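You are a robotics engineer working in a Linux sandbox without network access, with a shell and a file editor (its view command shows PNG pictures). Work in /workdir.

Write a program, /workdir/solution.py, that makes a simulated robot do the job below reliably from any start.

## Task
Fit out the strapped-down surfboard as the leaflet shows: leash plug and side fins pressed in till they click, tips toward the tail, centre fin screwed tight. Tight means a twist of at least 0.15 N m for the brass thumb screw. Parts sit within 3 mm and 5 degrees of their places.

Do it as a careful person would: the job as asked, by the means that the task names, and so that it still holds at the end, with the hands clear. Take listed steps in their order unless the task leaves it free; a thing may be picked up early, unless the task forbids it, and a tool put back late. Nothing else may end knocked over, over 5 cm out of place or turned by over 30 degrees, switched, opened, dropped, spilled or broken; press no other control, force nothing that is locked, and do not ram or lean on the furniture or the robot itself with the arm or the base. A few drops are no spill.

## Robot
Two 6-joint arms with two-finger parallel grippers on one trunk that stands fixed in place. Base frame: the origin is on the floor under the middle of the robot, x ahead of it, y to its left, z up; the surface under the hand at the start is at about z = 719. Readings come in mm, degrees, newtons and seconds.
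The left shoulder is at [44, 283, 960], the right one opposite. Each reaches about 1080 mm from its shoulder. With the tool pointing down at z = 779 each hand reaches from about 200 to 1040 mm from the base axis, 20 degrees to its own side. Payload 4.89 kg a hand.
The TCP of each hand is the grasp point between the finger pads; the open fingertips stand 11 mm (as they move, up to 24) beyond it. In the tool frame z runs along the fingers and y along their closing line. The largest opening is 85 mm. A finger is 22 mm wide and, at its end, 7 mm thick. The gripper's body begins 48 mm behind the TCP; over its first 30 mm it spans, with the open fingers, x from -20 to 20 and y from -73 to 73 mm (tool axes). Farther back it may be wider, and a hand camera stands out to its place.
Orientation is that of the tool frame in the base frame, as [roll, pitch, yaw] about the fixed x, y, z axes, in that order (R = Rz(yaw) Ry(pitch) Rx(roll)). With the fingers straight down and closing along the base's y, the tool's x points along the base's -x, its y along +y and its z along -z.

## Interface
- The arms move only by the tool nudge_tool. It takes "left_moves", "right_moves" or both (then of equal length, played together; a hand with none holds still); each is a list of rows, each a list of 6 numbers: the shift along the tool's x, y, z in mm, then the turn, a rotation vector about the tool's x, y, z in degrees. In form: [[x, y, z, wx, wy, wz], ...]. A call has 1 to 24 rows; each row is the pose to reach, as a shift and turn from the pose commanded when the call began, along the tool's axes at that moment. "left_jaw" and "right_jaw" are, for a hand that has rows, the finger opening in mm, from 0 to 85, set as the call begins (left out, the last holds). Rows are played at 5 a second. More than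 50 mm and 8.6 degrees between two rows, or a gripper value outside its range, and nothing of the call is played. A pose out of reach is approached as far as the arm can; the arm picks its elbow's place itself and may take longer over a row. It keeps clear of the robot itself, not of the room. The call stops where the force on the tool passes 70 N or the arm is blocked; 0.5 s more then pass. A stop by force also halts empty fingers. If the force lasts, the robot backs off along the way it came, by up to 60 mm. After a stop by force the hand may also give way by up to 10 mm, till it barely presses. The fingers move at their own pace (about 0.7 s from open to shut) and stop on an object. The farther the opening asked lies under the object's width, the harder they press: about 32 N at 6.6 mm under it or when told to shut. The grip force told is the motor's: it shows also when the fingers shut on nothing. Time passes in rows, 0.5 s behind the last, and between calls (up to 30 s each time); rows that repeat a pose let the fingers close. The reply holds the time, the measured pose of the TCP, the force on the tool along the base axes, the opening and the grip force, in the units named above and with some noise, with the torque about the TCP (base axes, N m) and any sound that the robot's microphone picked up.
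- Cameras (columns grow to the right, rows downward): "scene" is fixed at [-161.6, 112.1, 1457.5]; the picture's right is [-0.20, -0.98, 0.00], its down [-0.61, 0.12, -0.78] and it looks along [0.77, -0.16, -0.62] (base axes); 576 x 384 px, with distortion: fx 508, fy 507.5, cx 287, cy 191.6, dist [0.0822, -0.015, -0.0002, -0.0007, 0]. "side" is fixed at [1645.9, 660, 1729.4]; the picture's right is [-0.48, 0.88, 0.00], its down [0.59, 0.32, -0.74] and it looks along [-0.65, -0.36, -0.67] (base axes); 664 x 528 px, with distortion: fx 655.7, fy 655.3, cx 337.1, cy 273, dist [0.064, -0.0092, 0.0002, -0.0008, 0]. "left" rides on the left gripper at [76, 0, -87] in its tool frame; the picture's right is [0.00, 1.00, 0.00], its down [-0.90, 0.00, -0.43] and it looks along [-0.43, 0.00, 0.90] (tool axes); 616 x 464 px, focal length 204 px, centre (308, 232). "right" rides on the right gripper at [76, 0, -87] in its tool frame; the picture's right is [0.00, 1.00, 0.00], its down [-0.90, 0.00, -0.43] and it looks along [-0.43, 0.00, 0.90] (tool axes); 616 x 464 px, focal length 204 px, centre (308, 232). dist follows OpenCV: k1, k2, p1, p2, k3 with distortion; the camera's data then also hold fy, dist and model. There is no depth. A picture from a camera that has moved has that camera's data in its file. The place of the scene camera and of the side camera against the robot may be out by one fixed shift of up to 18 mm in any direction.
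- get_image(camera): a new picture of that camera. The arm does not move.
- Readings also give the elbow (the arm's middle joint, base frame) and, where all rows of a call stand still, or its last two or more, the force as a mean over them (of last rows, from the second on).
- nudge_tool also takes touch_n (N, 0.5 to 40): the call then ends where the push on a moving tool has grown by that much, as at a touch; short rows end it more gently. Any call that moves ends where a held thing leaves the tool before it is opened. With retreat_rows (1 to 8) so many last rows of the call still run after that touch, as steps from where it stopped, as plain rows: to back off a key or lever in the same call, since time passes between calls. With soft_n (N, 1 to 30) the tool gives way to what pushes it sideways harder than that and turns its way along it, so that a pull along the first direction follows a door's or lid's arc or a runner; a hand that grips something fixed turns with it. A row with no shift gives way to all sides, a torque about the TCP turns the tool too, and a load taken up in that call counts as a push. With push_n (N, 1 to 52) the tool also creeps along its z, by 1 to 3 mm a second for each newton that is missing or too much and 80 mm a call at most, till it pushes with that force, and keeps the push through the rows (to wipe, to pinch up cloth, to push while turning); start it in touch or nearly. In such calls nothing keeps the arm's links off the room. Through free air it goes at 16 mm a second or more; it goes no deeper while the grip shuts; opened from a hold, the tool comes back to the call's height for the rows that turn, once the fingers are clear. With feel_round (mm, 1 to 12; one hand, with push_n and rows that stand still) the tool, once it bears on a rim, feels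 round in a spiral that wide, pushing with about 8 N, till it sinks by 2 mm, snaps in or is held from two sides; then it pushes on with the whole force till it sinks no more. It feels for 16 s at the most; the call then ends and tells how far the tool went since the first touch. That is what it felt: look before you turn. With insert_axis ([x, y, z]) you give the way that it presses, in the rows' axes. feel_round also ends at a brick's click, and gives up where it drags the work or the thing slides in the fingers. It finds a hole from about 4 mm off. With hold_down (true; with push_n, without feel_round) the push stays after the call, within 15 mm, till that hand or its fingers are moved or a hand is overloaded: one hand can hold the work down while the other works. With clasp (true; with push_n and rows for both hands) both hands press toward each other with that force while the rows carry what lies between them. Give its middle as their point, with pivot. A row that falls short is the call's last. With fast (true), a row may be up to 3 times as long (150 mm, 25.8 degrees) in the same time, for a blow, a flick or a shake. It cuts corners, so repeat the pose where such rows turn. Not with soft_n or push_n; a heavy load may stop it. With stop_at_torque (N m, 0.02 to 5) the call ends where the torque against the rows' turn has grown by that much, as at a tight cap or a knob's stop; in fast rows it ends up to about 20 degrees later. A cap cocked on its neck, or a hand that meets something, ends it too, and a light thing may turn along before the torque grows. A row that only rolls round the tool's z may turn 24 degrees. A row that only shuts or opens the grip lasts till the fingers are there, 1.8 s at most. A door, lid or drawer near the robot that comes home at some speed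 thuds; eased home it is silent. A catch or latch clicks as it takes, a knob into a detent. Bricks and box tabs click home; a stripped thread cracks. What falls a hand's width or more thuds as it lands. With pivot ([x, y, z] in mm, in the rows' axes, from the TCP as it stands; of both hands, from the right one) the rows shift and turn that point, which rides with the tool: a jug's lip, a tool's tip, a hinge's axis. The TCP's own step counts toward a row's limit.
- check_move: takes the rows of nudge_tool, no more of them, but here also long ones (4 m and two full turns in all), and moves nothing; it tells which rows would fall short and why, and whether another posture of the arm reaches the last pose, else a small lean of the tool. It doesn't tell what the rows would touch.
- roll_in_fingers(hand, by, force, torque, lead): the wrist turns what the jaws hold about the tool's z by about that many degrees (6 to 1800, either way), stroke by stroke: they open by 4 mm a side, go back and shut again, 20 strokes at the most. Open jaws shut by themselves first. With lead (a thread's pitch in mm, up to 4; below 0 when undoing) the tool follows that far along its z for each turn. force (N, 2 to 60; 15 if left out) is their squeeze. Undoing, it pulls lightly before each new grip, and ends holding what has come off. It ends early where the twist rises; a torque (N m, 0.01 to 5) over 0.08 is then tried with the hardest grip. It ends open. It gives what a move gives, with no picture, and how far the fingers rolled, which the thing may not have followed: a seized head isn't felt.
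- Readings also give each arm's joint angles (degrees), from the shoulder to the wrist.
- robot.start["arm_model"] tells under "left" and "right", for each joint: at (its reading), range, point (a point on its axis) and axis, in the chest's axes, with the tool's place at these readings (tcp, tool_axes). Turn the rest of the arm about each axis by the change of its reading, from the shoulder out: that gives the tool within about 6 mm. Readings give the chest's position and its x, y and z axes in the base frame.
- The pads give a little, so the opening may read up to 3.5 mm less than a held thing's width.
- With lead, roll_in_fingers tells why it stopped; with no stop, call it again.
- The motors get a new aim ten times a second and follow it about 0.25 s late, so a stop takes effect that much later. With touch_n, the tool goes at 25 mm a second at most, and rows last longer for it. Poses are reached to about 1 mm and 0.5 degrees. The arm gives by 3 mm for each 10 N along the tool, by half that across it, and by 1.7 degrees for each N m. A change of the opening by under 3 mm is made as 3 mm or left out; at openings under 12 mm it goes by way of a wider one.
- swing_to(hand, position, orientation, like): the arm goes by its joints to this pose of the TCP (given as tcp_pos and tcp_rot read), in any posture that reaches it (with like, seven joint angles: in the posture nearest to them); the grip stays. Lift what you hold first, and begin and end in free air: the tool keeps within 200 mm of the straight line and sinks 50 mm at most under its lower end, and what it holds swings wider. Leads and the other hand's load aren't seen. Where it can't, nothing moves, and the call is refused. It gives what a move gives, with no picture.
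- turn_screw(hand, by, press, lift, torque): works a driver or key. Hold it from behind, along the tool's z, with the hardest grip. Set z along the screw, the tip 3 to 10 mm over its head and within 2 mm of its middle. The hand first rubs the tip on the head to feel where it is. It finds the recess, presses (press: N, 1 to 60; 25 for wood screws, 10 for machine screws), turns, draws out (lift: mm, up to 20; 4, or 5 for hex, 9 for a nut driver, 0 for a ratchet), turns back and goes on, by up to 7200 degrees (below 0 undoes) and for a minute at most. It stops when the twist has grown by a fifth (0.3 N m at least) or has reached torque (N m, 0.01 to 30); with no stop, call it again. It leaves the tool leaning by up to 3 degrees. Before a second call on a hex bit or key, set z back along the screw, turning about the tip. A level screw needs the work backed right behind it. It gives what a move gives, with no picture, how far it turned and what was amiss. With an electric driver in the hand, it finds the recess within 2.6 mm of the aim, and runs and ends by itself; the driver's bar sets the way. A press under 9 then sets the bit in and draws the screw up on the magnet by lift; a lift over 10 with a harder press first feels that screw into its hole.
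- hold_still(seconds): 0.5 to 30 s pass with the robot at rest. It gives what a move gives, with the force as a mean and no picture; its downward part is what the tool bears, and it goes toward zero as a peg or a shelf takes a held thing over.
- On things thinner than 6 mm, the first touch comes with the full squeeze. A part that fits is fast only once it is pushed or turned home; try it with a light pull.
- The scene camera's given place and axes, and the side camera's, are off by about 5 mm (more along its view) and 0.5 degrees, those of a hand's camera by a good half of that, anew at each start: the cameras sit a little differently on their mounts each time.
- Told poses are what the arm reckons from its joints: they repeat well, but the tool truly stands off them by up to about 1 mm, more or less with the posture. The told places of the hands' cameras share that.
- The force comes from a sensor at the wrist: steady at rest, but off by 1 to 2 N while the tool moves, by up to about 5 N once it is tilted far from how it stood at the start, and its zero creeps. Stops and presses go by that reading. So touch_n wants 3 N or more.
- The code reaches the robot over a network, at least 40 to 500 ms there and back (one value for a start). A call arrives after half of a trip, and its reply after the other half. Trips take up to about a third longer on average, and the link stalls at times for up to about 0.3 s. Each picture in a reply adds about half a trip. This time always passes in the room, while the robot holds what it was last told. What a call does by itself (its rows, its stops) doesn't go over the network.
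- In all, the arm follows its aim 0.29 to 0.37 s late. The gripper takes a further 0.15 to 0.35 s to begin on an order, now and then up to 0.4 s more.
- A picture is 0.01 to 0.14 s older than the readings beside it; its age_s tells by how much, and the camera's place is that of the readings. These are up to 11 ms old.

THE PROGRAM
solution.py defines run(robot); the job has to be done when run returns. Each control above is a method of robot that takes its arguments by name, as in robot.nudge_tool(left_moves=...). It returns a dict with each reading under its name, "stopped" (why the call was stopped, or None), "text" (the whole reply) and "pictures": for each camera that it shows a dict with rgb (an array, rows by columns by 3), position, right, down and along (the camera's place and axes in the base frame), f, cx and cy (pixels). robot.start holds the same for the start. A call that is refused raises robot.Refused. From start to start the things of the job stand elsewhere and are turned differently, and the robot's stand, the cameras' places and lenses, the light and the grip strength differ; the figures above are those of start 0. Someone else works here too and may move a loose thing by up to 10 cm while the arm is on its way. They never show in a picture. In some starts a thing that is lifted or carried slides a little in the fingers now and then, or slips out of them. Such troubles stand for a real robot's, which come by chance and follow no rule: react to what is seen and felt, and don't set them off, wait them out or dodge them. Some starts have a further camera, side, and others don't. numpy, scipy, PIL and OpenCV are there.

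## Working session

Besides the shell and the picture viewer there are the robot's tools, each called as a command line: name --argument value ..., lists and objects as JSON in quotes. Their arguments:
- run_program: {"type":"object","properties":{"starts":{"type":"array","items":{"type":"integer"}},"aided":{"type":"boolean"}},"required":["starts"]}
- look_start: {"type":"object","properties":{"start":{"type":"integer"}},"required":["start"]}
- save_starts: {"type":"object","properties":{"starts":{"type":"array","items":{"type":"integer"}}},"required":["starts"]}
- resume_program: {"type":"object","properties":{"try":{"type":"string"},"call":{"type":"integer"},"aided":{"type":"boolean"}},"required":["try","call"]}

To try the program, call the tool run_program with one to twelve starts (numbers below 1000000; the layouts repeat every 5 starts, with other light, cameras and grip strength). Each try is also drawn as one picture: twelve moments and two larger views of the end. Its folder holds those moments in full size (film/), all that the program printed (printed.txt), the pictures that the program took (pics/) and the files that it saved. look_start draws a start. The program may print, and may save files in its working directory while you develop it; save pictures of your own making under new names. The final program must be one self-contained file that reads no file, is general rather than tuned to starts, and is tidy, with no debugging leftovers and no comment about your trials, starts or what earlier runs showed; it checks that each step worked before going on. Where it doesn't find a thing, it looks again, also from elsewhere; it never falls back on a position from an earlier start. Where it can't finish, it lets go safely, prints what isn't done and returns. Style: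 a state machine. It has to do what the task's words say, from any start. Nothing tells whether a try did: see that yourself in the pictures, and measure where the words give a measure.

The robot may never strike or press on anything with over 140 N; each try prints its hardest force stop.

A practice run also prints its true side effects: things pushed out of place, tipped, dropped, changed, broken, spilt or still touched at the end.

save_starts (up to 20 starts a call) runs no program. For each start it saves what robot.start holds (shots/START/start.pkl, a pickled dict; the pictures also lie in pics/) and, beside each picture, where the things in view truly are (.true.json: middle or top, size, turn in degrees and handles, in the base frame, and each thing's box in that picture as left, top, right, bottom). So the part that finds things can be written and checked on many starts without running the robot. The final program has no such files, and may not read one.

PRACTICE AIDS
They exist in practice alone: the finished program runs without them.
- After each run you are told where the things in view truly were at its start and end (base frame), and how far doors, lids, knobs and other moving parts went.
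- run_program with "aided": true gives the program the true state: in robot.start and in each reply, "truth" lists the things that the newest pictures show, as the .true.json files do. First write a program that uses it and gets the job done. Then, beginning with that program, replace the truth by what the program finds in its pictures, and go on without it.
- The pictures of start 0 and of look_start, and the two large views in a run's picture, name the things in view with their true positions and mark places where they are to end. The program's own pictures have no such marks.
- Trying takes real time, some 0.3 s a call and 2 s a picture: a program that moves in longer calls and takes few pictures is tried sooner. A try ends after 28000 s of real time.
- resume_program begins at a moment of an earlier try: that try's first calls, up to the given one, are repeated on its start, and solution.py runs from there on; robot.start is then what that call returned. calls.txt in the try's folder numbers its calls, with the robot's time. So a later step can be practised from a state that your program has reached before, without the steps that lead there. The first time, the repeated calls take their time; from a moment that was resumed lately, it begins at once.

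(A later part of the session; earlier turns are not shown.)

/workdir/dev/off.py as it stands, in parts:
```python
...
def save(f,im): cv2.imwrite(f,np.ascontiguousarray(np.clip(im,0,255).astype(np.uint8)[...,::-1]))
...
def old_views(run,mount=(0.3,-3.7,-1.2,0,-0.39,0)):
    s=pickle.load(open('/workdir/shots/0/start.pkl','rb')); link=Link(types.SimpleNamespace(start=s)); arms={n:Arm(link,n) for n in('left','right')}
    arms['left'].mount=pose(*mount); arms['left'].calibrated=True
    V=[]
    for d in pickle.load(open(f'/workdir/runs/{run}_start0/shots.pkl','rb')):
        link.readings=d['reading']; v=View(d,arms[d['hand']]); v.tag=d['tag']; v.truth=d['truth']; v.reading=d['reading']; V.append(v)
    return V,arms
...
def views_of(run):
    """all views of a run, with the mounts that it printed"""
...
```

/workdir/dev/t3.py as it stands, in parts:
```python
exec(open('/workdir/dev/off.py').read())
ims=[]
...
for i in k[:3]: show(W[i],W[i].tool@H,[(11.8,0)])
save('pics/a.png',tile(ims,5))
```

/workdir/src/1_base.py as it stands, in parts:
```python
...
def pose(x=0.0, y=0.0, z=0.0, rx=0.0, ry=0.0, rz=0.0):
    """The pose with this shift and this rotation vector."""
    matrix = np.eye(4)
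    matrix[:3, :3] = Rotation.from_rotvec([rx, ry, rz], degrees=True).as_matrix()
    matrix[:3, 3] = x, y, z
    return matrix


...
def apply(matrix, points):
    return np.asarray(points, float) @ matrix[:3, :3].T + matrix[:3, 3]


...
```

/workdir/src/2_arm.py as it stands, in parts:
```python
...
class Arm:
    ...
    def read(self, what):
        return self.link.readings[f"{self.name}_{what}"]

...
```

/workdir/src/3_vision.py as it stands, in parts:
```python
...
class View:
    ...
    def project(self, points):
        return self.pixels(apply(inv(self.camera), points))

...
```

```bash
cd /workdir && grep -v " aim\| press" runs/011_start9/dbg.txt | sed -n '/far front/,/far rear/p' | cut -c1-190; grep -A14 "far front fin left" runs/011_start{3,7,12}/dbg.txt | cut -c25-190 | grep -v "==";  grep -h "fitted" runs/011_start*/dbg.txt | awk 'NR<0'; grep -h -m2 "expect\|located" runs/011_start*/dbg.txt | cut -c1-170
```

```text
far front fin left cost 10.0 slot -53 relay False
== #202 t=562 grasp
  located [0.82 0.61 0.57 0.   0.   0.02] 0.83 140
  shut 4.8 34.3 [-0.14  0.31  0.1 ] [-0.07 -0.44 -0.3   0.11 -0.   -0.07]
== #209 t=582 carry
  expect E[961.6 373.3 891.2] y-120.5 t0.1 f828.0 4.8 T[962 373 883] y-121 t1 f818 T[ 543 -140  786] y-121 t0 f722
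  mouth [ 0.84  0.53 -0.06  0.    0.    0.01] 0.97 32
== #212 t=592 enter
== #271 t=704 show
  shown [ 3.11  0.   -8.58 -0.   -2.22 -0.  ] 0.94 82 E[ 537.2   -0.4 1084. ] y-0.2 t11.9 f1011.1 T[ 535    0 1083] y0 t13 f1007 T[ 543 -140  786] y-121 t0 f722
== #277 t=725 carry
  expect E[961.6 373.3 891.2] y-120.5 t0.2 f828.0 4.8 T[962 374 891] y-121 t0 f827 T[ 543 -140  786] y-121 t0 f722
  mouth [ 0.99  0.36 -0.07  0.    0.    0.05] 1.0 31
== #280 t=733 enter
   deep (array([-0.14,  0.02]), np.float64(11.332334175323592)) [ 0.84 -0.4   0.8 ]
      #291 nudge_tool ['heard: snap']
   clicked True (array([ 0.19, -0.14]), np.float64(13.232334175323683)) [ 3.14 -2.91  1.9 ]
== #294 t=763 inspect
  fitted [967.42 382.53 808.16] T[962 373 858] y-121 t0 f794 T[ 543 -140  786] y-121 t0 f722
== #296 t=766 choose
near front fin left cost 0.0 slot 106 relay False
== #296 t=766 grasp
  located [ 1.26  0.4   0.96  0.    0.   -0.06] 0.85 95
  shut 5.2 34.5 [-0.73  0.08  0.01] [ 0.47 -0.03  0.01 -0.1   0.   -0.25]
== #303 t=785 carry
  expect E[729.5 511.1 891.5] y-120.4 t0.2 f828.3 5.2 T[962 373 858] y-121 t0 f794 T[730 512 889] y-120 t1 f825
  mouth [ 0.15  0.75 -0.06  0.    0.    0.05] 1.0 43
== #306 t=793 enter
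   deep (array([-0.43,  0.12]), np.float64(9.468575748936606)) [ 2.18 -1.13  4.01]
      #316 nudge_tool ['heard: snap']
   clicked True (array([ 0.48, -0.46]), np.float64(11.306933804787455)) [ 2.77 -2.4   1.51]
== #319 t=821 inspect
  fitted [735.71 520.35 808.17] T[962 373 858] y-121 t0 f794 T[729 511 858] y-121 t0 f794
== #321 t=824 choose
far rear fin left cost 0.0 slot -106 relay False
far front fin left cost 150 slot None relay False
  located [-0.13 -0.45  1.39  0.1  -0.    0.3 ] 0.64 41
  shut 65.2 40.0 [-0.38  0.09  2.09] [-1.65  0.15 -1.89  0.18 -0.06  0.04]
  in hand [ 1.63  0.27 -2.17  0.07 -2.6   0.16] 0.87
  expect E[1015.2   51.9  893.8] y-103.7 t2.7 f828.1 62.0 T[1014   54  893] y-104 t3 f826 T[ 763 -560  790] y-104 t0 f726
  mouth [0.85 0.68 0.81 0.   0.   0.2 ] 1.0 64
   aim [0. 0.] 2.0 at [ 1.11 -0.58] 1.1 F [-0.09  0.75  0.1 ]
   aim [0. 0.] 3.5 at [ 0.72 -0.17] 2.9 F [-0.57  0.74 -0.25]
   aim [0. 0.] 5.0 at [ 0.61 -0.26] 4.4 F [-0.08  0.13 -0.2 ]
   aim [0. 0.] 6.5 at [ 0.71 -0.24] 5.4 F [ 0.08 -0.06 -0.09]
   aim [0. 0.] 8.0 at [ 0.46 -0.13] 7.1 F [-0.02  0.18 -0.  ]

far front fin left cost 150 slot None relay False
  located [ 0.21  0.36 -3.13  0.   -0.   -0.19] 0.69 44
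  shut 66.3 32.6 [ 0.41 -0.07  1.88] [-0.51  0.58 -1.1  -0.05 -0.23 -0.5 ]
  in hand [ 0.01 -0.51 -0.44  0.09 -0.02  0.06] 0.88
  expect E[1006.7  139.7  897.9] y-99.0 t0.0 f834.7 64.8 T[1007  141  897] y-99 t1 f833 T[ 810 -492  793] y-99 t0 f729
  mouth [ 0.15 -0.06  0.06  0.    0.   -0.13] 1.0 63
   aim [0. 0.] 2.0 at [-0.1   0.35] 2.2 F [0.42 1.56 1.81]
   aim [0. 0.] 3.5 at [0.05 0.33] 4.1 F [0.51 0.37 0.77]
   aim [0. 0.] 5.0 at [-0.17  0.49] 5.2 F [0.58 0.25 0.81]
   aim [0. 0.] 6.5 at [0.22 0.33] 7.2 F [-0.23  1.22  1.  ]
   deep (array([0.07, 0.53]), np.float64(11.680434233531042)) [ 0.72 -0.86  3.09]

:far front fin left cost 150 slot None relay False
-  located [-1.32 -1.71 -0.89 -0.   -0.    0.05] 0.67 43
-  shut 64.4 38.7 [ 1.43 -0.64  2.24] [-2.13  0.52 -1.35  0.02 -0.47  0.4 ]
-  in hand [ 1.31  0.37 -3.38  0.04 -3.12  0.19] 0.85
-  expect E[1008.   141.4  895.6] y-98.7 t3.3 f829.3 62.0 T[1007  142  894] y-98 t4 f827 T[ 810 -492  793] y-99 t0 f729
-  mouth [-0.19 -0.83 -0.46  0.    0.   -0.09] 1.0 64
-   aim [0. 0.] 2.0 at [0.33 0.25] 1.4 F [ 0.25 -1.32  1.53]
-   aim [0. 0.] 3.5 at [0.3  0.26] 3.7 F [-0.1  -0.26  0.62]
-   aim [0. 0.] 5.0 at [0.42 0.23] 4.6 F [-0.51 -0.08 -0.13]
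-   aim [0. 0.] 6.5 at [0.72 0.12] 6.7 F [-0.42 -0.01  0.62]
-   deep (array([0.61, 0.78]), np.float64(9.66836098967547)) [-0.88  1.54  3.85]
  located [0.68 0.1  0.   0.   0.   0.  ] 0.93 [464.08 -29.61 754.97] T[465 -29 746] y-133 t0 f737
  expect E[709.5 106.  837.5] y-128.8 t0.1 f829.2 23.9 T[710 107 838] y-127 t0 f829
  located [ 0.99 -0.13 -0.74  0.    0.   -0.  ] 0.98 [493.9   31.65 751.59] T[494  32 743] y-117 t0 f734
  expect E[726.6 196.1 833.8] y-121.9 t0.2 f825.5 23.9 T[727 197 835] y-122 t0 f826
  located [-0.07  0.01  0.09  0.    0.    0.  ] 0.96 [ 677.97 -367.91  761.49] T[ 678 -368  752] y-101 t0 f743
  expect E[ 829.7 -123.4  844.2] y-98.9 t0.1 f836.0 23.9 T[ 830 -123  845] y-97 t0 f836
  located [ 0.05 -0.11 -0.12  0.    0.    0.  ] 0.95 [ 645.23 -426.68  758.19] T[ 645 -427  749] y-110 t0 f740
  expect E[ 815.  -195.4  840.3] y-103.8 t0.3 f832.0 23.6 T[ 815 -195  841] y-92 t0 f832
  located [ 0.25 -0.11 -0.18  0.    0.    0.  ] 0.99 [ 644.99 -426.64  757.09] T[ 645 -427  749] y-110 t0 f740
  expect E[ 814.9 -195.8  839.5] y-104.0 t0.2 f831.2 24.0 T[ 815 -196  842] y-104 t0 f833
  located [ 0.23  0.06  0.2   0.    0.   -0.  ] 0.93 [464.61 -29.82 755.8 ] T[465 -30 746] y-133 t0 f737
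  expect E[710.1 105.1 838.6] y-128.8 t0.2 f830.3 24.0 T[710 105 839] y-129 t0 f830
  located [-0.48  0.06  0.08  0.    0.   -0.  ] 0.98 [494.36  32.11 752.47] T[494  32 743] y-117 t0 f734
  expect E[727.2 195.7 833.7] y-121.8 t0.2 f825.4 24.1 T[727 196 834] y-120 t0 f825
  located [ 0.31 -0.16 -0.62  0.    0.    0.  ] 0.97 [ 677.51 -367.41  760.72] T[ 678 -368  752] y-101 t0 f743
  expect E[ 829.4 -123.6  843.5] y-99.0 t0.1 f835.2 24.0 T[ 830 -125  845] y-99 t0 f836
  located [ 0.18  0.28 -0.14  0.    0.    0.  ] 0.96 [ 644.68 -427.12  757.97] T[ 645 -427  749] y-110 t0 f740
  expect E[ 815.  -195.4  839.8] y-103.9 t0.2 f831.5 24.1 T[ 815 -195  841] y-105 t0 f831
  located [ 1.31  0.4  -0.1   0.    0.   -0.  ] 0.92 [456.66  23.94 753.23] T[456  25 745] y-123 t0 f736
  expect E[699.1 193.8 836.8] y-120.7 t0.2 f828.5 23.6 T[699 195 836] y-117 t0 f827
```

```bash
cd /workdir && cat > dev/t4.py <<'E'
exec(open('/workdir/dev/off.py').read())
def ortho(v,F,xr,yr,res,step):
    X,Y=np.meshgrid(np.arange(xr[0],xr[1],res),np.arange(yr[1],yr[0],-res)); uv=v.project(apply(F,np.dstack([X,Y,0*X]))).astype(np.float32)
    im=np.clip(cv2.remap(v.rgb,uv,None,cv2.INTER_CUBIC),0,255).astype(np.uint8)
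    for x in range(int(np.ceil(xr[0]/step))*step,int(xr[1]),step):
        c=int(round((x-xr[0])/res)); im[::6,c]=(0,255,0); cv2.putText(im,str(x),(c+1,10),0,0.33,(0,160,0),1)
    for y in range(int(np.ceil(yr[0]/step))*step+step,int(yr[1]),step):
        c=int(round((yr[1]-y)/res)); im[c,::6]=(0,255,0); cv2.putText(im,str(y),(0,c-1),0,0.33,(0,160,0),1)
    return im
V,B,log=views_of('011_start8')
v=list(V.values())[-2]
ims=[ortho(v,pose(853,9,824,rz=104),(-25,25),(-25,25),0.125,5)]
V,B,log=views_of('008_start0')
K=B['left']@pose(355.4,-69.6,-71.7)
ims.append(ortho(V[64],K@pose(-97,-102,18,rx=90),(-25,25),(-35,15),0.125,5))
vs=[v for v in V.values() if v.state=='calibrate' and v.name=='left']
ims.append(ortho(vs[1],B['left'],(-330,70),(-240,40),0.7,20))
V,B,log=views_of('011_start9')
v=[v for v in V.values() if v.state=='show'][0]
ims.append(v.rgb[:400].astype(np.uint8))
save('pics/a.png',np.hstack([i[:400] for i in ims]))
E
python3 dev/t4.py; sed -n '/leash plug left/,/press_plug/p' runs/011_start9/dbg.txt | head -22 | cut -c1-120
```

```text
leash plug left cost 2.5 slot None relay False
== #40 t=95 grasp
  located [ 1.31  0.4  -0.1   0.    0.   -0.  ] 0.92 [456.66  23.94 753.23] T[456  25 745] y-123 t0 f736
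  shut 23.6 36.3 [0.29 0.34 0.67] [-0.11 -0.55 -0.09  0.1  -0.1  -0.19]
== #51 t=124 carry
  in hand [-0.81 -0.11 -0.25  0.    0.    0.  ] 0.62
  expect E[699.1 193.8 836.8] y-120.7 t0.2 f828.5 23.6 T[699 195 836] y-117 t0 f827
  mouth [ 0.25 -0.33  0.09  0.    0.    0.11] 1.0 54
== #53 t=128 enter
   aim [0. 0.] 2.0 at [1.03 0.27] 1.5 F [ 2.69 -0.99  2.78]
   aim [ 0.15 -0.48] 2.4 at [0.97 0.23] 1.5 F [2.84 1.3  3.05]
   aim [ 0.61 -0.09] 2.7 at [1.1  0.27] 1.7 F [ 1.46 -0.11  3.37]
   aim [0.49 0.51] 2.8 at [1.08 0.36] 1.8 F [ 2.53 -2.09  3.86]
   aim [-0.06  0.79] 2.9 at [1.08 0.36] 1.8 F [ 2.56 -2.12  3.86]
   aim [-0.64  0.59] 2.9 at [0.91 0.31] 1.9 F [ 5.49 -2.22  4.21]
   aim [-0.94  0.04] 2.9 at [0.96 0.32] 1.9 F [ 5.69 -2.21  4.18]
   aim [-0.83 -0.57] 2.8 at [0.94 0.32] 2.0 F [ 4.26 -0.24  3.87]
   aim [-0.38 -0.99] 2.8 at [0.97 0.16] 2.0 F [4.04 2.86 3.36]
   aim [ 0.24 -1.1 ] 3.0 at [1.02 0.15] 2.0 F [2.66 2.34 3.29]
   aim [ 0.81 -0.85] 3.3 at [1.02 0.15] 2.0 F [2.64 2.39 3.32]
   aim [ 1.18 -0.35] 3.5 at [1.1  0.27] 2.0 F [1.31 0.17 3.5 ]
   aim [1.25 0.27] 3.6 at [1.1  0.27] 2.0 F [1.24 0.14 3.54]
```

View /workdir/pics/a.png

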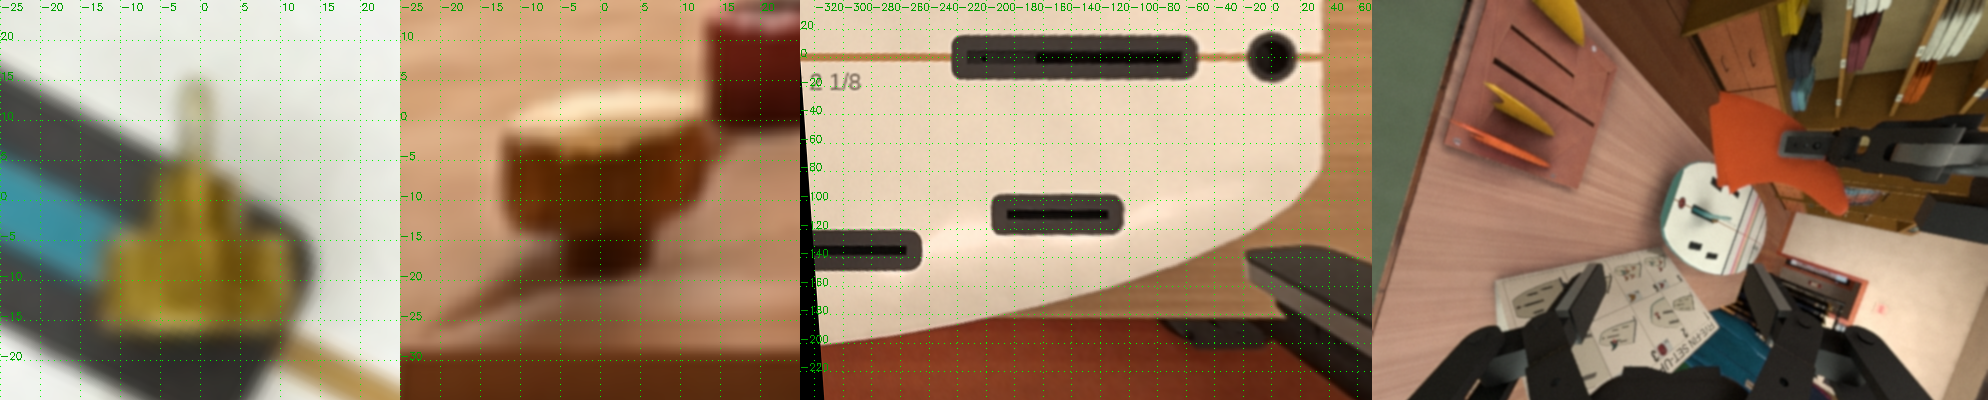

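```bash
cd /workdir && ls -la . src dev && wc -l src/* && cat src/1_base.py
```

```text
.:
total 88
drwxr-xr-x  8 agent agent  4096 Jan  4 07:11 .
drwxr-xr-x 22 root  root   4096 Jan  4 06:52 ..
drwxr-xr-x  2 agent agent  4096 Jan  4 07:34 dev
drwxr-xr-x  2 agent agent  4096 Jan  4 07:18 pics
drwxr-xr-x 27 agent agent  4096 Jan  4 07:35 runs
drwxr-xr-x 22 agent agent  4096 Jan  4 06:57 shots
-rw-r--r--  1 agent agent 57215 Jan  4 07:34 solution.py
drwxr-xr-x  2 agent agent  4096 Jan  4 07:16 src
drwxr-xr-x  3 agent agent  4096 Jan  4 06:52 start0

dev:
total 84
drwxr-xr-x 2 agent agent 4096 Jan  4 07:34 .
drwxr-xr-x 8 agent agent 4096 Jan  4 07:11 ..
-rwxr-xr-x 1 agent agent  303 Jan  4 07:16 build.sh
-rw-r--r-- 1 agent agent  796 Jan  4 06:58 e1.py
-rw-r--r-- 1 agent agent 1009 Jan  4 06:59 e2.py
-rw-r--r-- 1 agent agent 1427 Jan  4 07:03 e3.py
-rw-r--r-- 1 agent agent 1622 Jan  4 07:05 e4.py
-rw-r--r-- 1 agent agent 1265 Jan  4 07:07 e5.py
-rw-r--r-- 1 agent agent  349 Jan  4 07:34 ed.py
-rw-r--r-- 1 agent agent 3933 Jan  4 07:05 lib0.py
-rw-r--r-- 1 agent agent  529 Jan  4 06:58 mont.py
-rw-r--r-- 1 agent agent 3404 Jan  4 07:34 off.py
-rw-r--r-- 1 agent agent 1033 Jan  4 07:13 t1.py
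-rw-r--r-- 1 agent agent 1074 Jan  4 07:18 t2.py
-rw-r--r-- 1 agent agent  633 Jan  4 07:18 t3.py
-rw-r--r-- 1 agent agent 1229 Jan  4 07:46 t4.py
-rw-r--r-- 1 agent agent 1627 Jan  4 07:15 t_plan.py
-rw-r--r-- 1 agent agent 1241 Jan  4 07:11 t_start.py
-rw-r--r-- 1 agent agent 2087 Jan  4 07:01 vis0.py
-rw-r--r-- 1 agent agent 2635 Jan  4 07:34 wrap.py
-rw-r--r-- 1 agent agent  388 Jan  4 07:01 x0.pkl

src:
total 72
drwxr-xr-x 2 agent agent  4096 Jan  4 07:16 .
drwxr-xr-x 8 agent agent  4096 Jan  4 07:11 ..
-rw-r--r-- 1 agent agent  7910 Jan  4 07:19 1_base.py
-rw-r--r-- 1 agent agent  8711 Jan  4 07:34 2_arm.py
-rw-r--r-- 1 agent agent 14767 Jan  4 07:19 3_vision.py
-rw-r--r-- 1 agent agent  5776 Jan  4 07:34 4_plan.py
-rw-r--r-- 1 agent agent 17416 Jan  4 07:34 5_job.py
  199 src/1_base.py
  195 src/2_arm.py
  306 src/3_vision.py
  119 src/4_plan.py
  357 src/5_job.py
 1176 total
"""Fits out a strapped-down surfboard in the order of its leaflet.

Leash plug, centre fin, thumb screw, the two orange fins, the two yellow fins.  A state
machine (class Job) takes each part through fetching, carrying, entering, fastening and
inspecting.  Lengths are in mm, angles in degrees, and poses are 4 x 4 matrices.

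The frames of the board, the rack and the fins have x toward the tail and z up.
"""
import itertools
from collections import Counter, namedtuple
from enum import Enum, auto

import cv2
import numpy as np
from numpy.linalg import inv, norm
from scipy import ndimage
from scipy.optimize import least_squares
from scipy.spatial import cKDTree
from scipy.spatial.transform import Rotation


class Trouble(Exception):
    """A step did not work out."""


# ------------------------------------------------------------------------------ geometry

UP = np.array([0.0, 0.0, 1.0])


def pose(x=0.0, y=0.0, z=0.0, rx=0.0, ry=0.0, rz=0.0):
    """The pose with this shift and this rotation vector."""
    matrix = np.eye(4)
    matrix[:3, :3] = Rotation.from_rotvec([rx, ry, rz], degrees=True).as_matrix()
    matrix[:3, 3] = x, y, z
    return matrix


def six(matrix):
    """The shift and the rotation vector of a pose."""
    return np.r_[matrix[:3, 3], Rotation.from_matrix(matrix[:3, :3]).as_rotvec(degrees=True)]


def apply(matrix, points):
    return np.asarray(points, float) @ matrix[:3, :3].T + matrix[:3, 3]


def raised(matrix, height):
    return pose(z=height) @ matrix


def placed(matrix, point):
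    """The same orientation at another point."""
    return pose(*(point - matrix[:3, 3])) @ matrix


def between(first, second, share):
    return first @ pose(*(six(inv(first) @ second) * share))


def gap(first, second):
    """The distance and the angle from one pose to another."""
    change = six(inv(first) @ second)
    return norm(change[:3]), norm(change[3:])


def unit(vectors):
    return vectors / (norm(vectors, axis=-1, keepdims=True) + 1e-12)


def heading(vector):
    return np.degrees(np.arctan2(vector[1], vector[0]))


def tilt(matrix):
    return np.degrees(np.arccos(np.clip(matrix[2, 2], -1, 1)))


def wrap(angle, period=360.0):
    return (angle + period / 2) % period - period / 2


DOWN = pose(ry=180)


# -------------------------------------------------------------------------------- shapes
# An outline is an array (n, 3, 3): for each sample its point, tangent and outward direction.

def line_edges(start, end, outward, spacing):
    start, end = np.array(start, float), np.array(end, float)
    count = max(1, round(norm(end - start) / spacing))
    return np.array([(start + (end - start) * (i + 0.5) / count, unit(end - start), outward)
                     for i in range(count)])


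def ring_edges(centre, radius, count):
    angles = (np.arange(count) + 0.5) * 2 * np.pi / count
    outward = np.c_[np.cos(angles), np.sin(angles), np.zeros(count)]
    return np.stack([outward * radius + centre, np.cross(UP, outward), outward], axis=1)


def box_edges(x, y, length, width, corner):
    """The straight sides of a level rectangle with rounded corners."""
    a, b = length / 2, width / 2
    sides = []
    for s in (1, -1):
        sides.append(line_edges((x - a + corner, y + s * b, 0), (x + a - corner, y + s * b, 0), (0, s, 0), 5))
        sides.append(line_edges((x + s * a, y - b + corner, 0), (x + s * a, y + b - corner, 0), (s, 0, 0), 1.5))
    return np.vstack(sides)


def profile_edges(corners, spacing):
    """A line through (x, z) corners that runs clockwise round a fin seen from -y."""
    return np.vstack([line_edges((a[0], 0, a[1]), (b[0], 0, b[1]),
                                 unit(np.array([a[1] - b[1], 0, b[0] - a[0]])), spacing)
                      for a, b in zip(corners, corners[1:])])


def silhouette(profile, thickness, eye):
    """Moves each sample of a plate's profile to the face whose edge bounds the plate from there."""
    outline = profile.copy()
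    facing = np.sum((eye - profile[:, 0]) * profile[:, 2], axis=1)
    outline[:, 0, 1] = -np.sign(facing * eye[1]) * thickness / 2
    return outline


class Fin:
    """A fin; its origin is the middle of the blade's foot, with the tab below it."""

    depth = 15.0

    def __init__(self, name, hue, blade, tab, thickness):
        self.name, self.hue, self.tab, self.thickness = name, hue, tab, thickness
        self.blade = np.array(blade, float)
        self.height = self.blade[:, 1].max()
        self.blade_edges = profile_edges(self.blade, 5)
        self.core = self.height * np.array([(x, 0, z) for x, z in (
            (-0.3, 0.12), (-0.15, 0.35), (0.0, 0.55), (0.2, 0.7), (0.4, 0.82), (0.55, 0.91), (0.22, 0.45))])
        foot = line_edges((tab[0], 0, -self.depth), (tab[1], 0, -self.depth), -UP, 5)
        self.hull = np.vstack([self.blade_edges[:, 0], foot[:, 0]])

    def blade_outline(self, eye):
        return silhouette(self.blade_edges, 3.0, eye)

    def outline(self, eye):
        front, back = self.tab
        tab = profile_edges([(back, -3), (back, -self.depth), (front, -self.depth), (front, -3)], 3)
        return np.vstack([self.blade_outline(eye), silhouette(tab, self.thickness, eye)])


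class Round:
    """The plug or the screw; its origin is the middle of its top face, which shows a sharp ring."""

    radius = 11.9

    def __init__(self, name, hue, ring, head, depth):
        self.name, self.hue, self.head, self.depth = name, hue, head, depth
        self.ring = ring_edges((0, 0, 0), ring, 40)
        self.rims = [ring_edges((0, 0, z), self.radius, 24) for z in (-1.5, -head)]
        self.core = ring_edges((0, 0, 0), 10.3, 9)[:, 0]
        self.hull = np.vstack([rim[::2, 0] for rim in self.rims] + [-UP * depth])

    def outline(self, eye):
        """The ring, and of each rim the half that bounds the part."""
        top, bottom = self.rims
        facing = np.sum(unit(eye - top[:, 0]) * top[:, 2], axis=1) * np.sign(eye[2] + self.head / 2)
        return np.vstack([self.ring[:len(self.ring) * (eye[2] > 0)], top[facing < 0], bottom[facing > 0.2]])


BLADE = np.array([(-54.3, 0), (-44.8, 18.3), (-33.7, 38.3), (-20.5, 58.3), (-8, 71.5), (10, 86), (24, 95),
                  (41, 103.3), (56.4, 108.8), (69, 112), (75, 109.5), (78, 105), (71, 97.5), (60.5, 88),
                  (52.1, 78.3), (44.5, 63.3), (41.8, 48), (41.8, 33.3), (46.3, 14), (53.5, 0)])
ORANGE = Fin("orange side fin", 17, BLADE, (-44, 44), 6.6)
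YELLOW = Fin("yellow side fin", 45, BLADE * (0.797, 0.812), (-35, 35), 6.6)
TEAL = Fin("teal centre fin", 190, BLADE * (1.065, 1.205), (-100, 50), 8.8)
PLUG = Round("leash plug", 357, 8.9, 18.0, 18.0)
SCREW = Round("thumb screw", 42, 10.8, 12.0, 31.0)

# The centre fin's tab runs on ahead of its blade as a tongue with the screw's hole.
SCREW_HOLE = np.array([-88.0, 0.0, 0.0])
TONGUE_EDGES = np.vstack([line_edges((-98, s * 4.4, 0), (-60, s * 4.4, 0), (0, s, 0), 3) for s in (1, -1)]
                         + [line_edges((-100, -3, 0), (-100, 3, 0), (-1, 0, 0), 1),
                            ring_edges(SCREW_HOLE, 2.3, 12) * [[1], [1], [-1]]])

# The board's origin is the middle of the plug's cup.  Flanges: x, y, length, width.
FLANGES = np.array([(0, 0, 35.8, 35.8), (-138.1, 0, 173.2, 31.5),
                    (-150, 110, 93.5, 29), (-150, -110, 93.5, 29),
                    (-300, 135, 111.4, 29), (-300, -135, 111.4, 29)])
BOARD_EDGES = np.vstack([ring_edges((0, 0, 0), FLANGES[0, 2] / 2, 32)]
                        + [box_edges(*flange, 9) for flange in FLANGES[1:]])
BOARD_PLAN = ((-1030, -800, -450, -300, -150, -40, 35), (60, 200, 220, 205, 172, 132, 85))
BOARD_OVER_TABLE = 90.7

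# The rack's origin is the foot of the blade in its middle slot.
RACK_SLOTS = (-106, -53, 0, 53, 106)
RACK_BOLTS = [(x, y, -1) for x in (-60.2, 60.2) for y in (-118.5, 118.5)]
RACK_SCREW = (-97, -102, 18)
RACK_PLAN = ((-110, 70), (-127, 127))
RACK_OVER_TABLE = 19.0
```

```bash
cd /workdir && cat src/2_arm.py
```

```text
# ---------------------------------------------------------------------------------- arms

Posture = namedtuple("Posture", "slack roll balls")
CAMERA = np.array([76.0, 0.0, -87.0])


def fingertip(opening):
    """How far the fingertips stand beyond the TCP; the fingers swing on 57 mm links."""
    return np.sqrt(57.15 ** 2 - (opening / 2 - 5.5) ** 2) - 32.9


def hand_balls(opening):
    """Balls (x, y, z, radius) in the tool frame that cover the hand behind its pads."""
    y, z = opening / 2, fingertip(opening)
    knuckle = 54 + opening / 10
    finger = [(y + 7, z - 22, 11), (y + 14, z - 42, 15), ((y + 22 + knuckle) / 2, -46, 15), (knuckle, -68, 15)]
    balls = [(0, s * out, back, radius) for s in (1, -1) for out, back, radius in finger]
    balls += [(0, s * 18, -68, 20) for s in (1, -1)] + [(77, s * 22, -98, 18) for s in (1, 0, -1)]
    return np.array(balls + [(0, 0, -110, 42), (-42, 0, -98, 22), (0, 0, -155, 45), (0, 0, -200, 45)])


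def hand_blocks(opening):
    """Convex blocks in the tool frame that cover what the hand hides from its own camera."""
    y, z = opening / 2, fingertip(opening)
    pad = [(11, y, z), (11, y + 8, z), (11, y + 15, z - 12), (11, y, z - 40), (11, y + 17, z - 40)]
    links = [(20, y - 1, z - 38), (20, y + 30, z - 42), (20, 5, -75), (20, 75, -75)]
    blocks = [[(sx * a, sy * b, c) for a, b, c in block for sx in (1, -1)]
              for block in (pad, links) for sy in (1, -1)]
    return blocks + [[(a, sy * 40, c) for a, c in ((-30, -45), (20, -48), (38, -82)) for sy in (1, -1)]]


def rows_through(stations, step):
    """Poses `step` mm apart on straight lines from the first station through the others."""
    rows = []
    for start, end in zip(stations, stations[1:]):
        distance, angle = gap(start, end)
        count = int(np.ceil(max(distance / step, angle / min(7.0, step), 1)))
        rows += [between(start, end, (i + 1) / count) for i in range(count)]
    return rows


class Link:
    """The line to the robot; it keeps the newest readings and all that was heard."""

    def __init__(self, robot):
        self.robot = robot
        self.readings = robot.start
        self.sounds = []

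    def call(self, control, **arguments):
        try:
            reply = getattr(self.robot, control)(**arguments)
        except self.robot.Refused as refusal:
            raise Trouble(f"{control} was refused: {refusal}") from refusal
        self.sounds += [line for line in reply["text"].splitlines() if line.startswith("heard")]
        if "left_tcp_pos" in reply:
            self.readings = reply
        return reply

    def clicks(self):
        return sum("snap" in sound or "click" in sound for sound in self.sounds)


class Arm:
    """One arm with its hand and camera.

    Rows count from the commanded pose, which is never told, and sticking joints leave the
    hand a little off it.  So `aim` follows that pose with a Kalman filter.
    """

    def __init__(self, link, name):
        self.link, self.name = link, name
        self.side = 1 if name == "left" else -1
        self.mount = np.eye(4)
        self.gains = np.ones(3)
        self.calibrated = False
        self.zero = np.zeros(3)
        self.reset_aim()
        model = link.robot.start["arm_model"][name]
        joints = np.array(model["point"]) + link.readings["chest position"]
        across = np.array(model["axis"][1])
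        self.base = joints[0]
        self.upper, self.fore = (norm(np.cross(joints[i + 1] - joints[i], across)) for i in (2, 3))
        self.offset = abs((joints[5] - joints[0]) @ across)
        self.neck, self.length = np.abs(np.array(model["axis"][5:]) @ np.subtract(model["tcp"], model["point"][5]))

    def read(self, what):
        return self.link.readings[f"{self.name}_{what}"]

    @property
    def tool(self):
        turn = Rotation.from_euler("xyz", self.read("tcp_rot"), degrees=True)
        return pose(*self.read("tcp_pos"), *turn.as_rotvec(degrees=True))

    @property
    def opening(self):
        return self.read("grip_width")

    @property
    def force(self):
        return np.array(self.link.readings.get(f"{self.name}_mean force", self.read("wrist_force"))) - self.zero

    def tare(self):
        self.zero = self.zero + self.force

    def reset_aim(self):
        self.aim = self.tool
        self.doubt = np.diag([0.5] * 3 + [0.25] * 3) ** 2

    def posture(self, tool, opening=30):
        """For a pose of the tool: the reach left over, the last joint's angle, and balls round the arm."""
        wrist = tool[:3, 3] - self.length * tool[:3, 2]
        out = wrist - self.base
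        swing = np.arctan2(out[1], out[0]) + self.side * np.arcsin(min(1, self.offset / norm(out[:2])))
        ahead = np.array([np.cos(swing), np.sin(swing), 0])
        across = np.cross(UP, ahead)
        neck = unit(np.cross(tool[:3, 2], across))
        bend = wrist - self.neck * neck
        end = bend + self.side * self.offset * across
        span = norm(end - self.base)
        cosine = (self.upper ** 2 + span ** 2 - self.fore ** 2) / (2 * self.upper * span)
        rise = np.arcsin((end - self.base)[2] / span) + np.arccos(np.clip(cosine, -1, 1))
        elbow = self.base + self.upper * (np.cos(rise) * ahead + np.sin(rise) * UP)
        links = [wrist, wrist - 20 * tool[:3, 2], (wrist + bend) / 2, bend, bend - 20 * neck, (bend + end) / 2]
        links += [end + (elbow - end) * share for share in np.linspace(0, 1, 9)]
        hand = hand_balls(opening)
        balls = np.vstack([np.c_[apply(tool, hand[:, :3]), hand[:, 3]], np.c_[links, np.full(len(links), 52)]])
        roll = np.degrees(np.arctan2(neck @ tool[:3, 1], -neck @ tool[:3, 0]))
        return Posture(self.upper + self.fore - span, roll, balls)

    def reaches(self, tool, slack=6):
        posture = self.posture(tool)
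        return posture.slack >= slack and abs(posture.roll) < 165

    def within_reach(self, tool, slack=6):
        """The pose itself, or else drawn in toward the shoulder."""
        inward = unit((self.base - tool[:3, 3]) * (1, 1, 0))
        for _ in range(4):
            tool = pose(*inward * max(0, slack - self.posture(tool).slack)) @ tool
        return tool

    def upright(self, point, roll=0.0):
        """The tool pointing down at a point, with the last joint at this angle."""
        tool = placed(DOWN, point)
        return tool @ pose(rz=wrap(roll - self.posture(tool).roll))

    def move(self, *stations, step=40.0, jaw=None, touch=None, rest=2):
        """Goes straight through the stations, `step` mm a row.  False if the robot stopped short."""
        path = rows_through((self.aim,) + stations, step)
        path += [path[-1] if path else self.aim] * rest
        for first in range(0, len(path), 24):
            batch = path[first:first + 24]
            order = {f"{self.name}_moves": [six(inv(self.aim) @ row).tolist() for row in batch]}
            if jaw is not None and first == 0:
                order[f"{self.name}_jaw"] = jaw
            if touch:
                order["touch_n"] = touch
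            stopped = self.link.call("nudge_tool", **order)["stopped"]
            if stopped:
                if "row's line" in stopped:
                    self._follow(min(rows_through([self.aim] + batch, 0.2), key=lambda row: gap(row, self.tool)[0]))
                else:
                    self.reset_aim()
                return False
            self._follow(batch[-1])
        return True

    def _follow(self, aim):
        carry = np.eye(6)
        carry[:3, 3:] = np.radians(np.cross(np.eye(3), aim[:3, 3] - self.aim[:3, 3])).T
        self.doubt = carry @ self.doubt @ carry.T + np.diag([0.03] * 3 + [0.003] * 3) ** 2
        self.aim = aim

    def glide(self, *stations, **options):
        """A move that ends in free air, where the reading shows how the commanded pose stands."""
        if not self.move(*stations, **options):
            raise Trouble(f"the {self.name} arm stopped: {self.link.readings['stopped']}")
        tool = self.tool
        error = np.r_[tool[:3, 3] - self.aim[:3, 3], six(tool @ inv(self.aim))[3:]]
        if norm(error[:3]) > 8:
            self.reset_aim()
            raise Trouble(f"the {self.name} arm fell short by {norm(error[:3]):.0f} mm")
        gain = self.doubt @ inv(self.doubt + np.diag([0.4] * 3 + [0.2] * 3) ** 2)
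        change = gain @ error
        self.doubt = self.doubt - gain @ self.doubt
        self.aim = placed(pose(0, 0, 0, *change[3:]) @ self.aim, self.aim[:3, 3] + change[:3])
        self.tare()

    def set_jaw(self, opening):
        self.move(jaw=opening, rest=7)

    def look(self):
        return View(self.link.call("get_image", camera=self.name)["pictures"][self.name], self)
```

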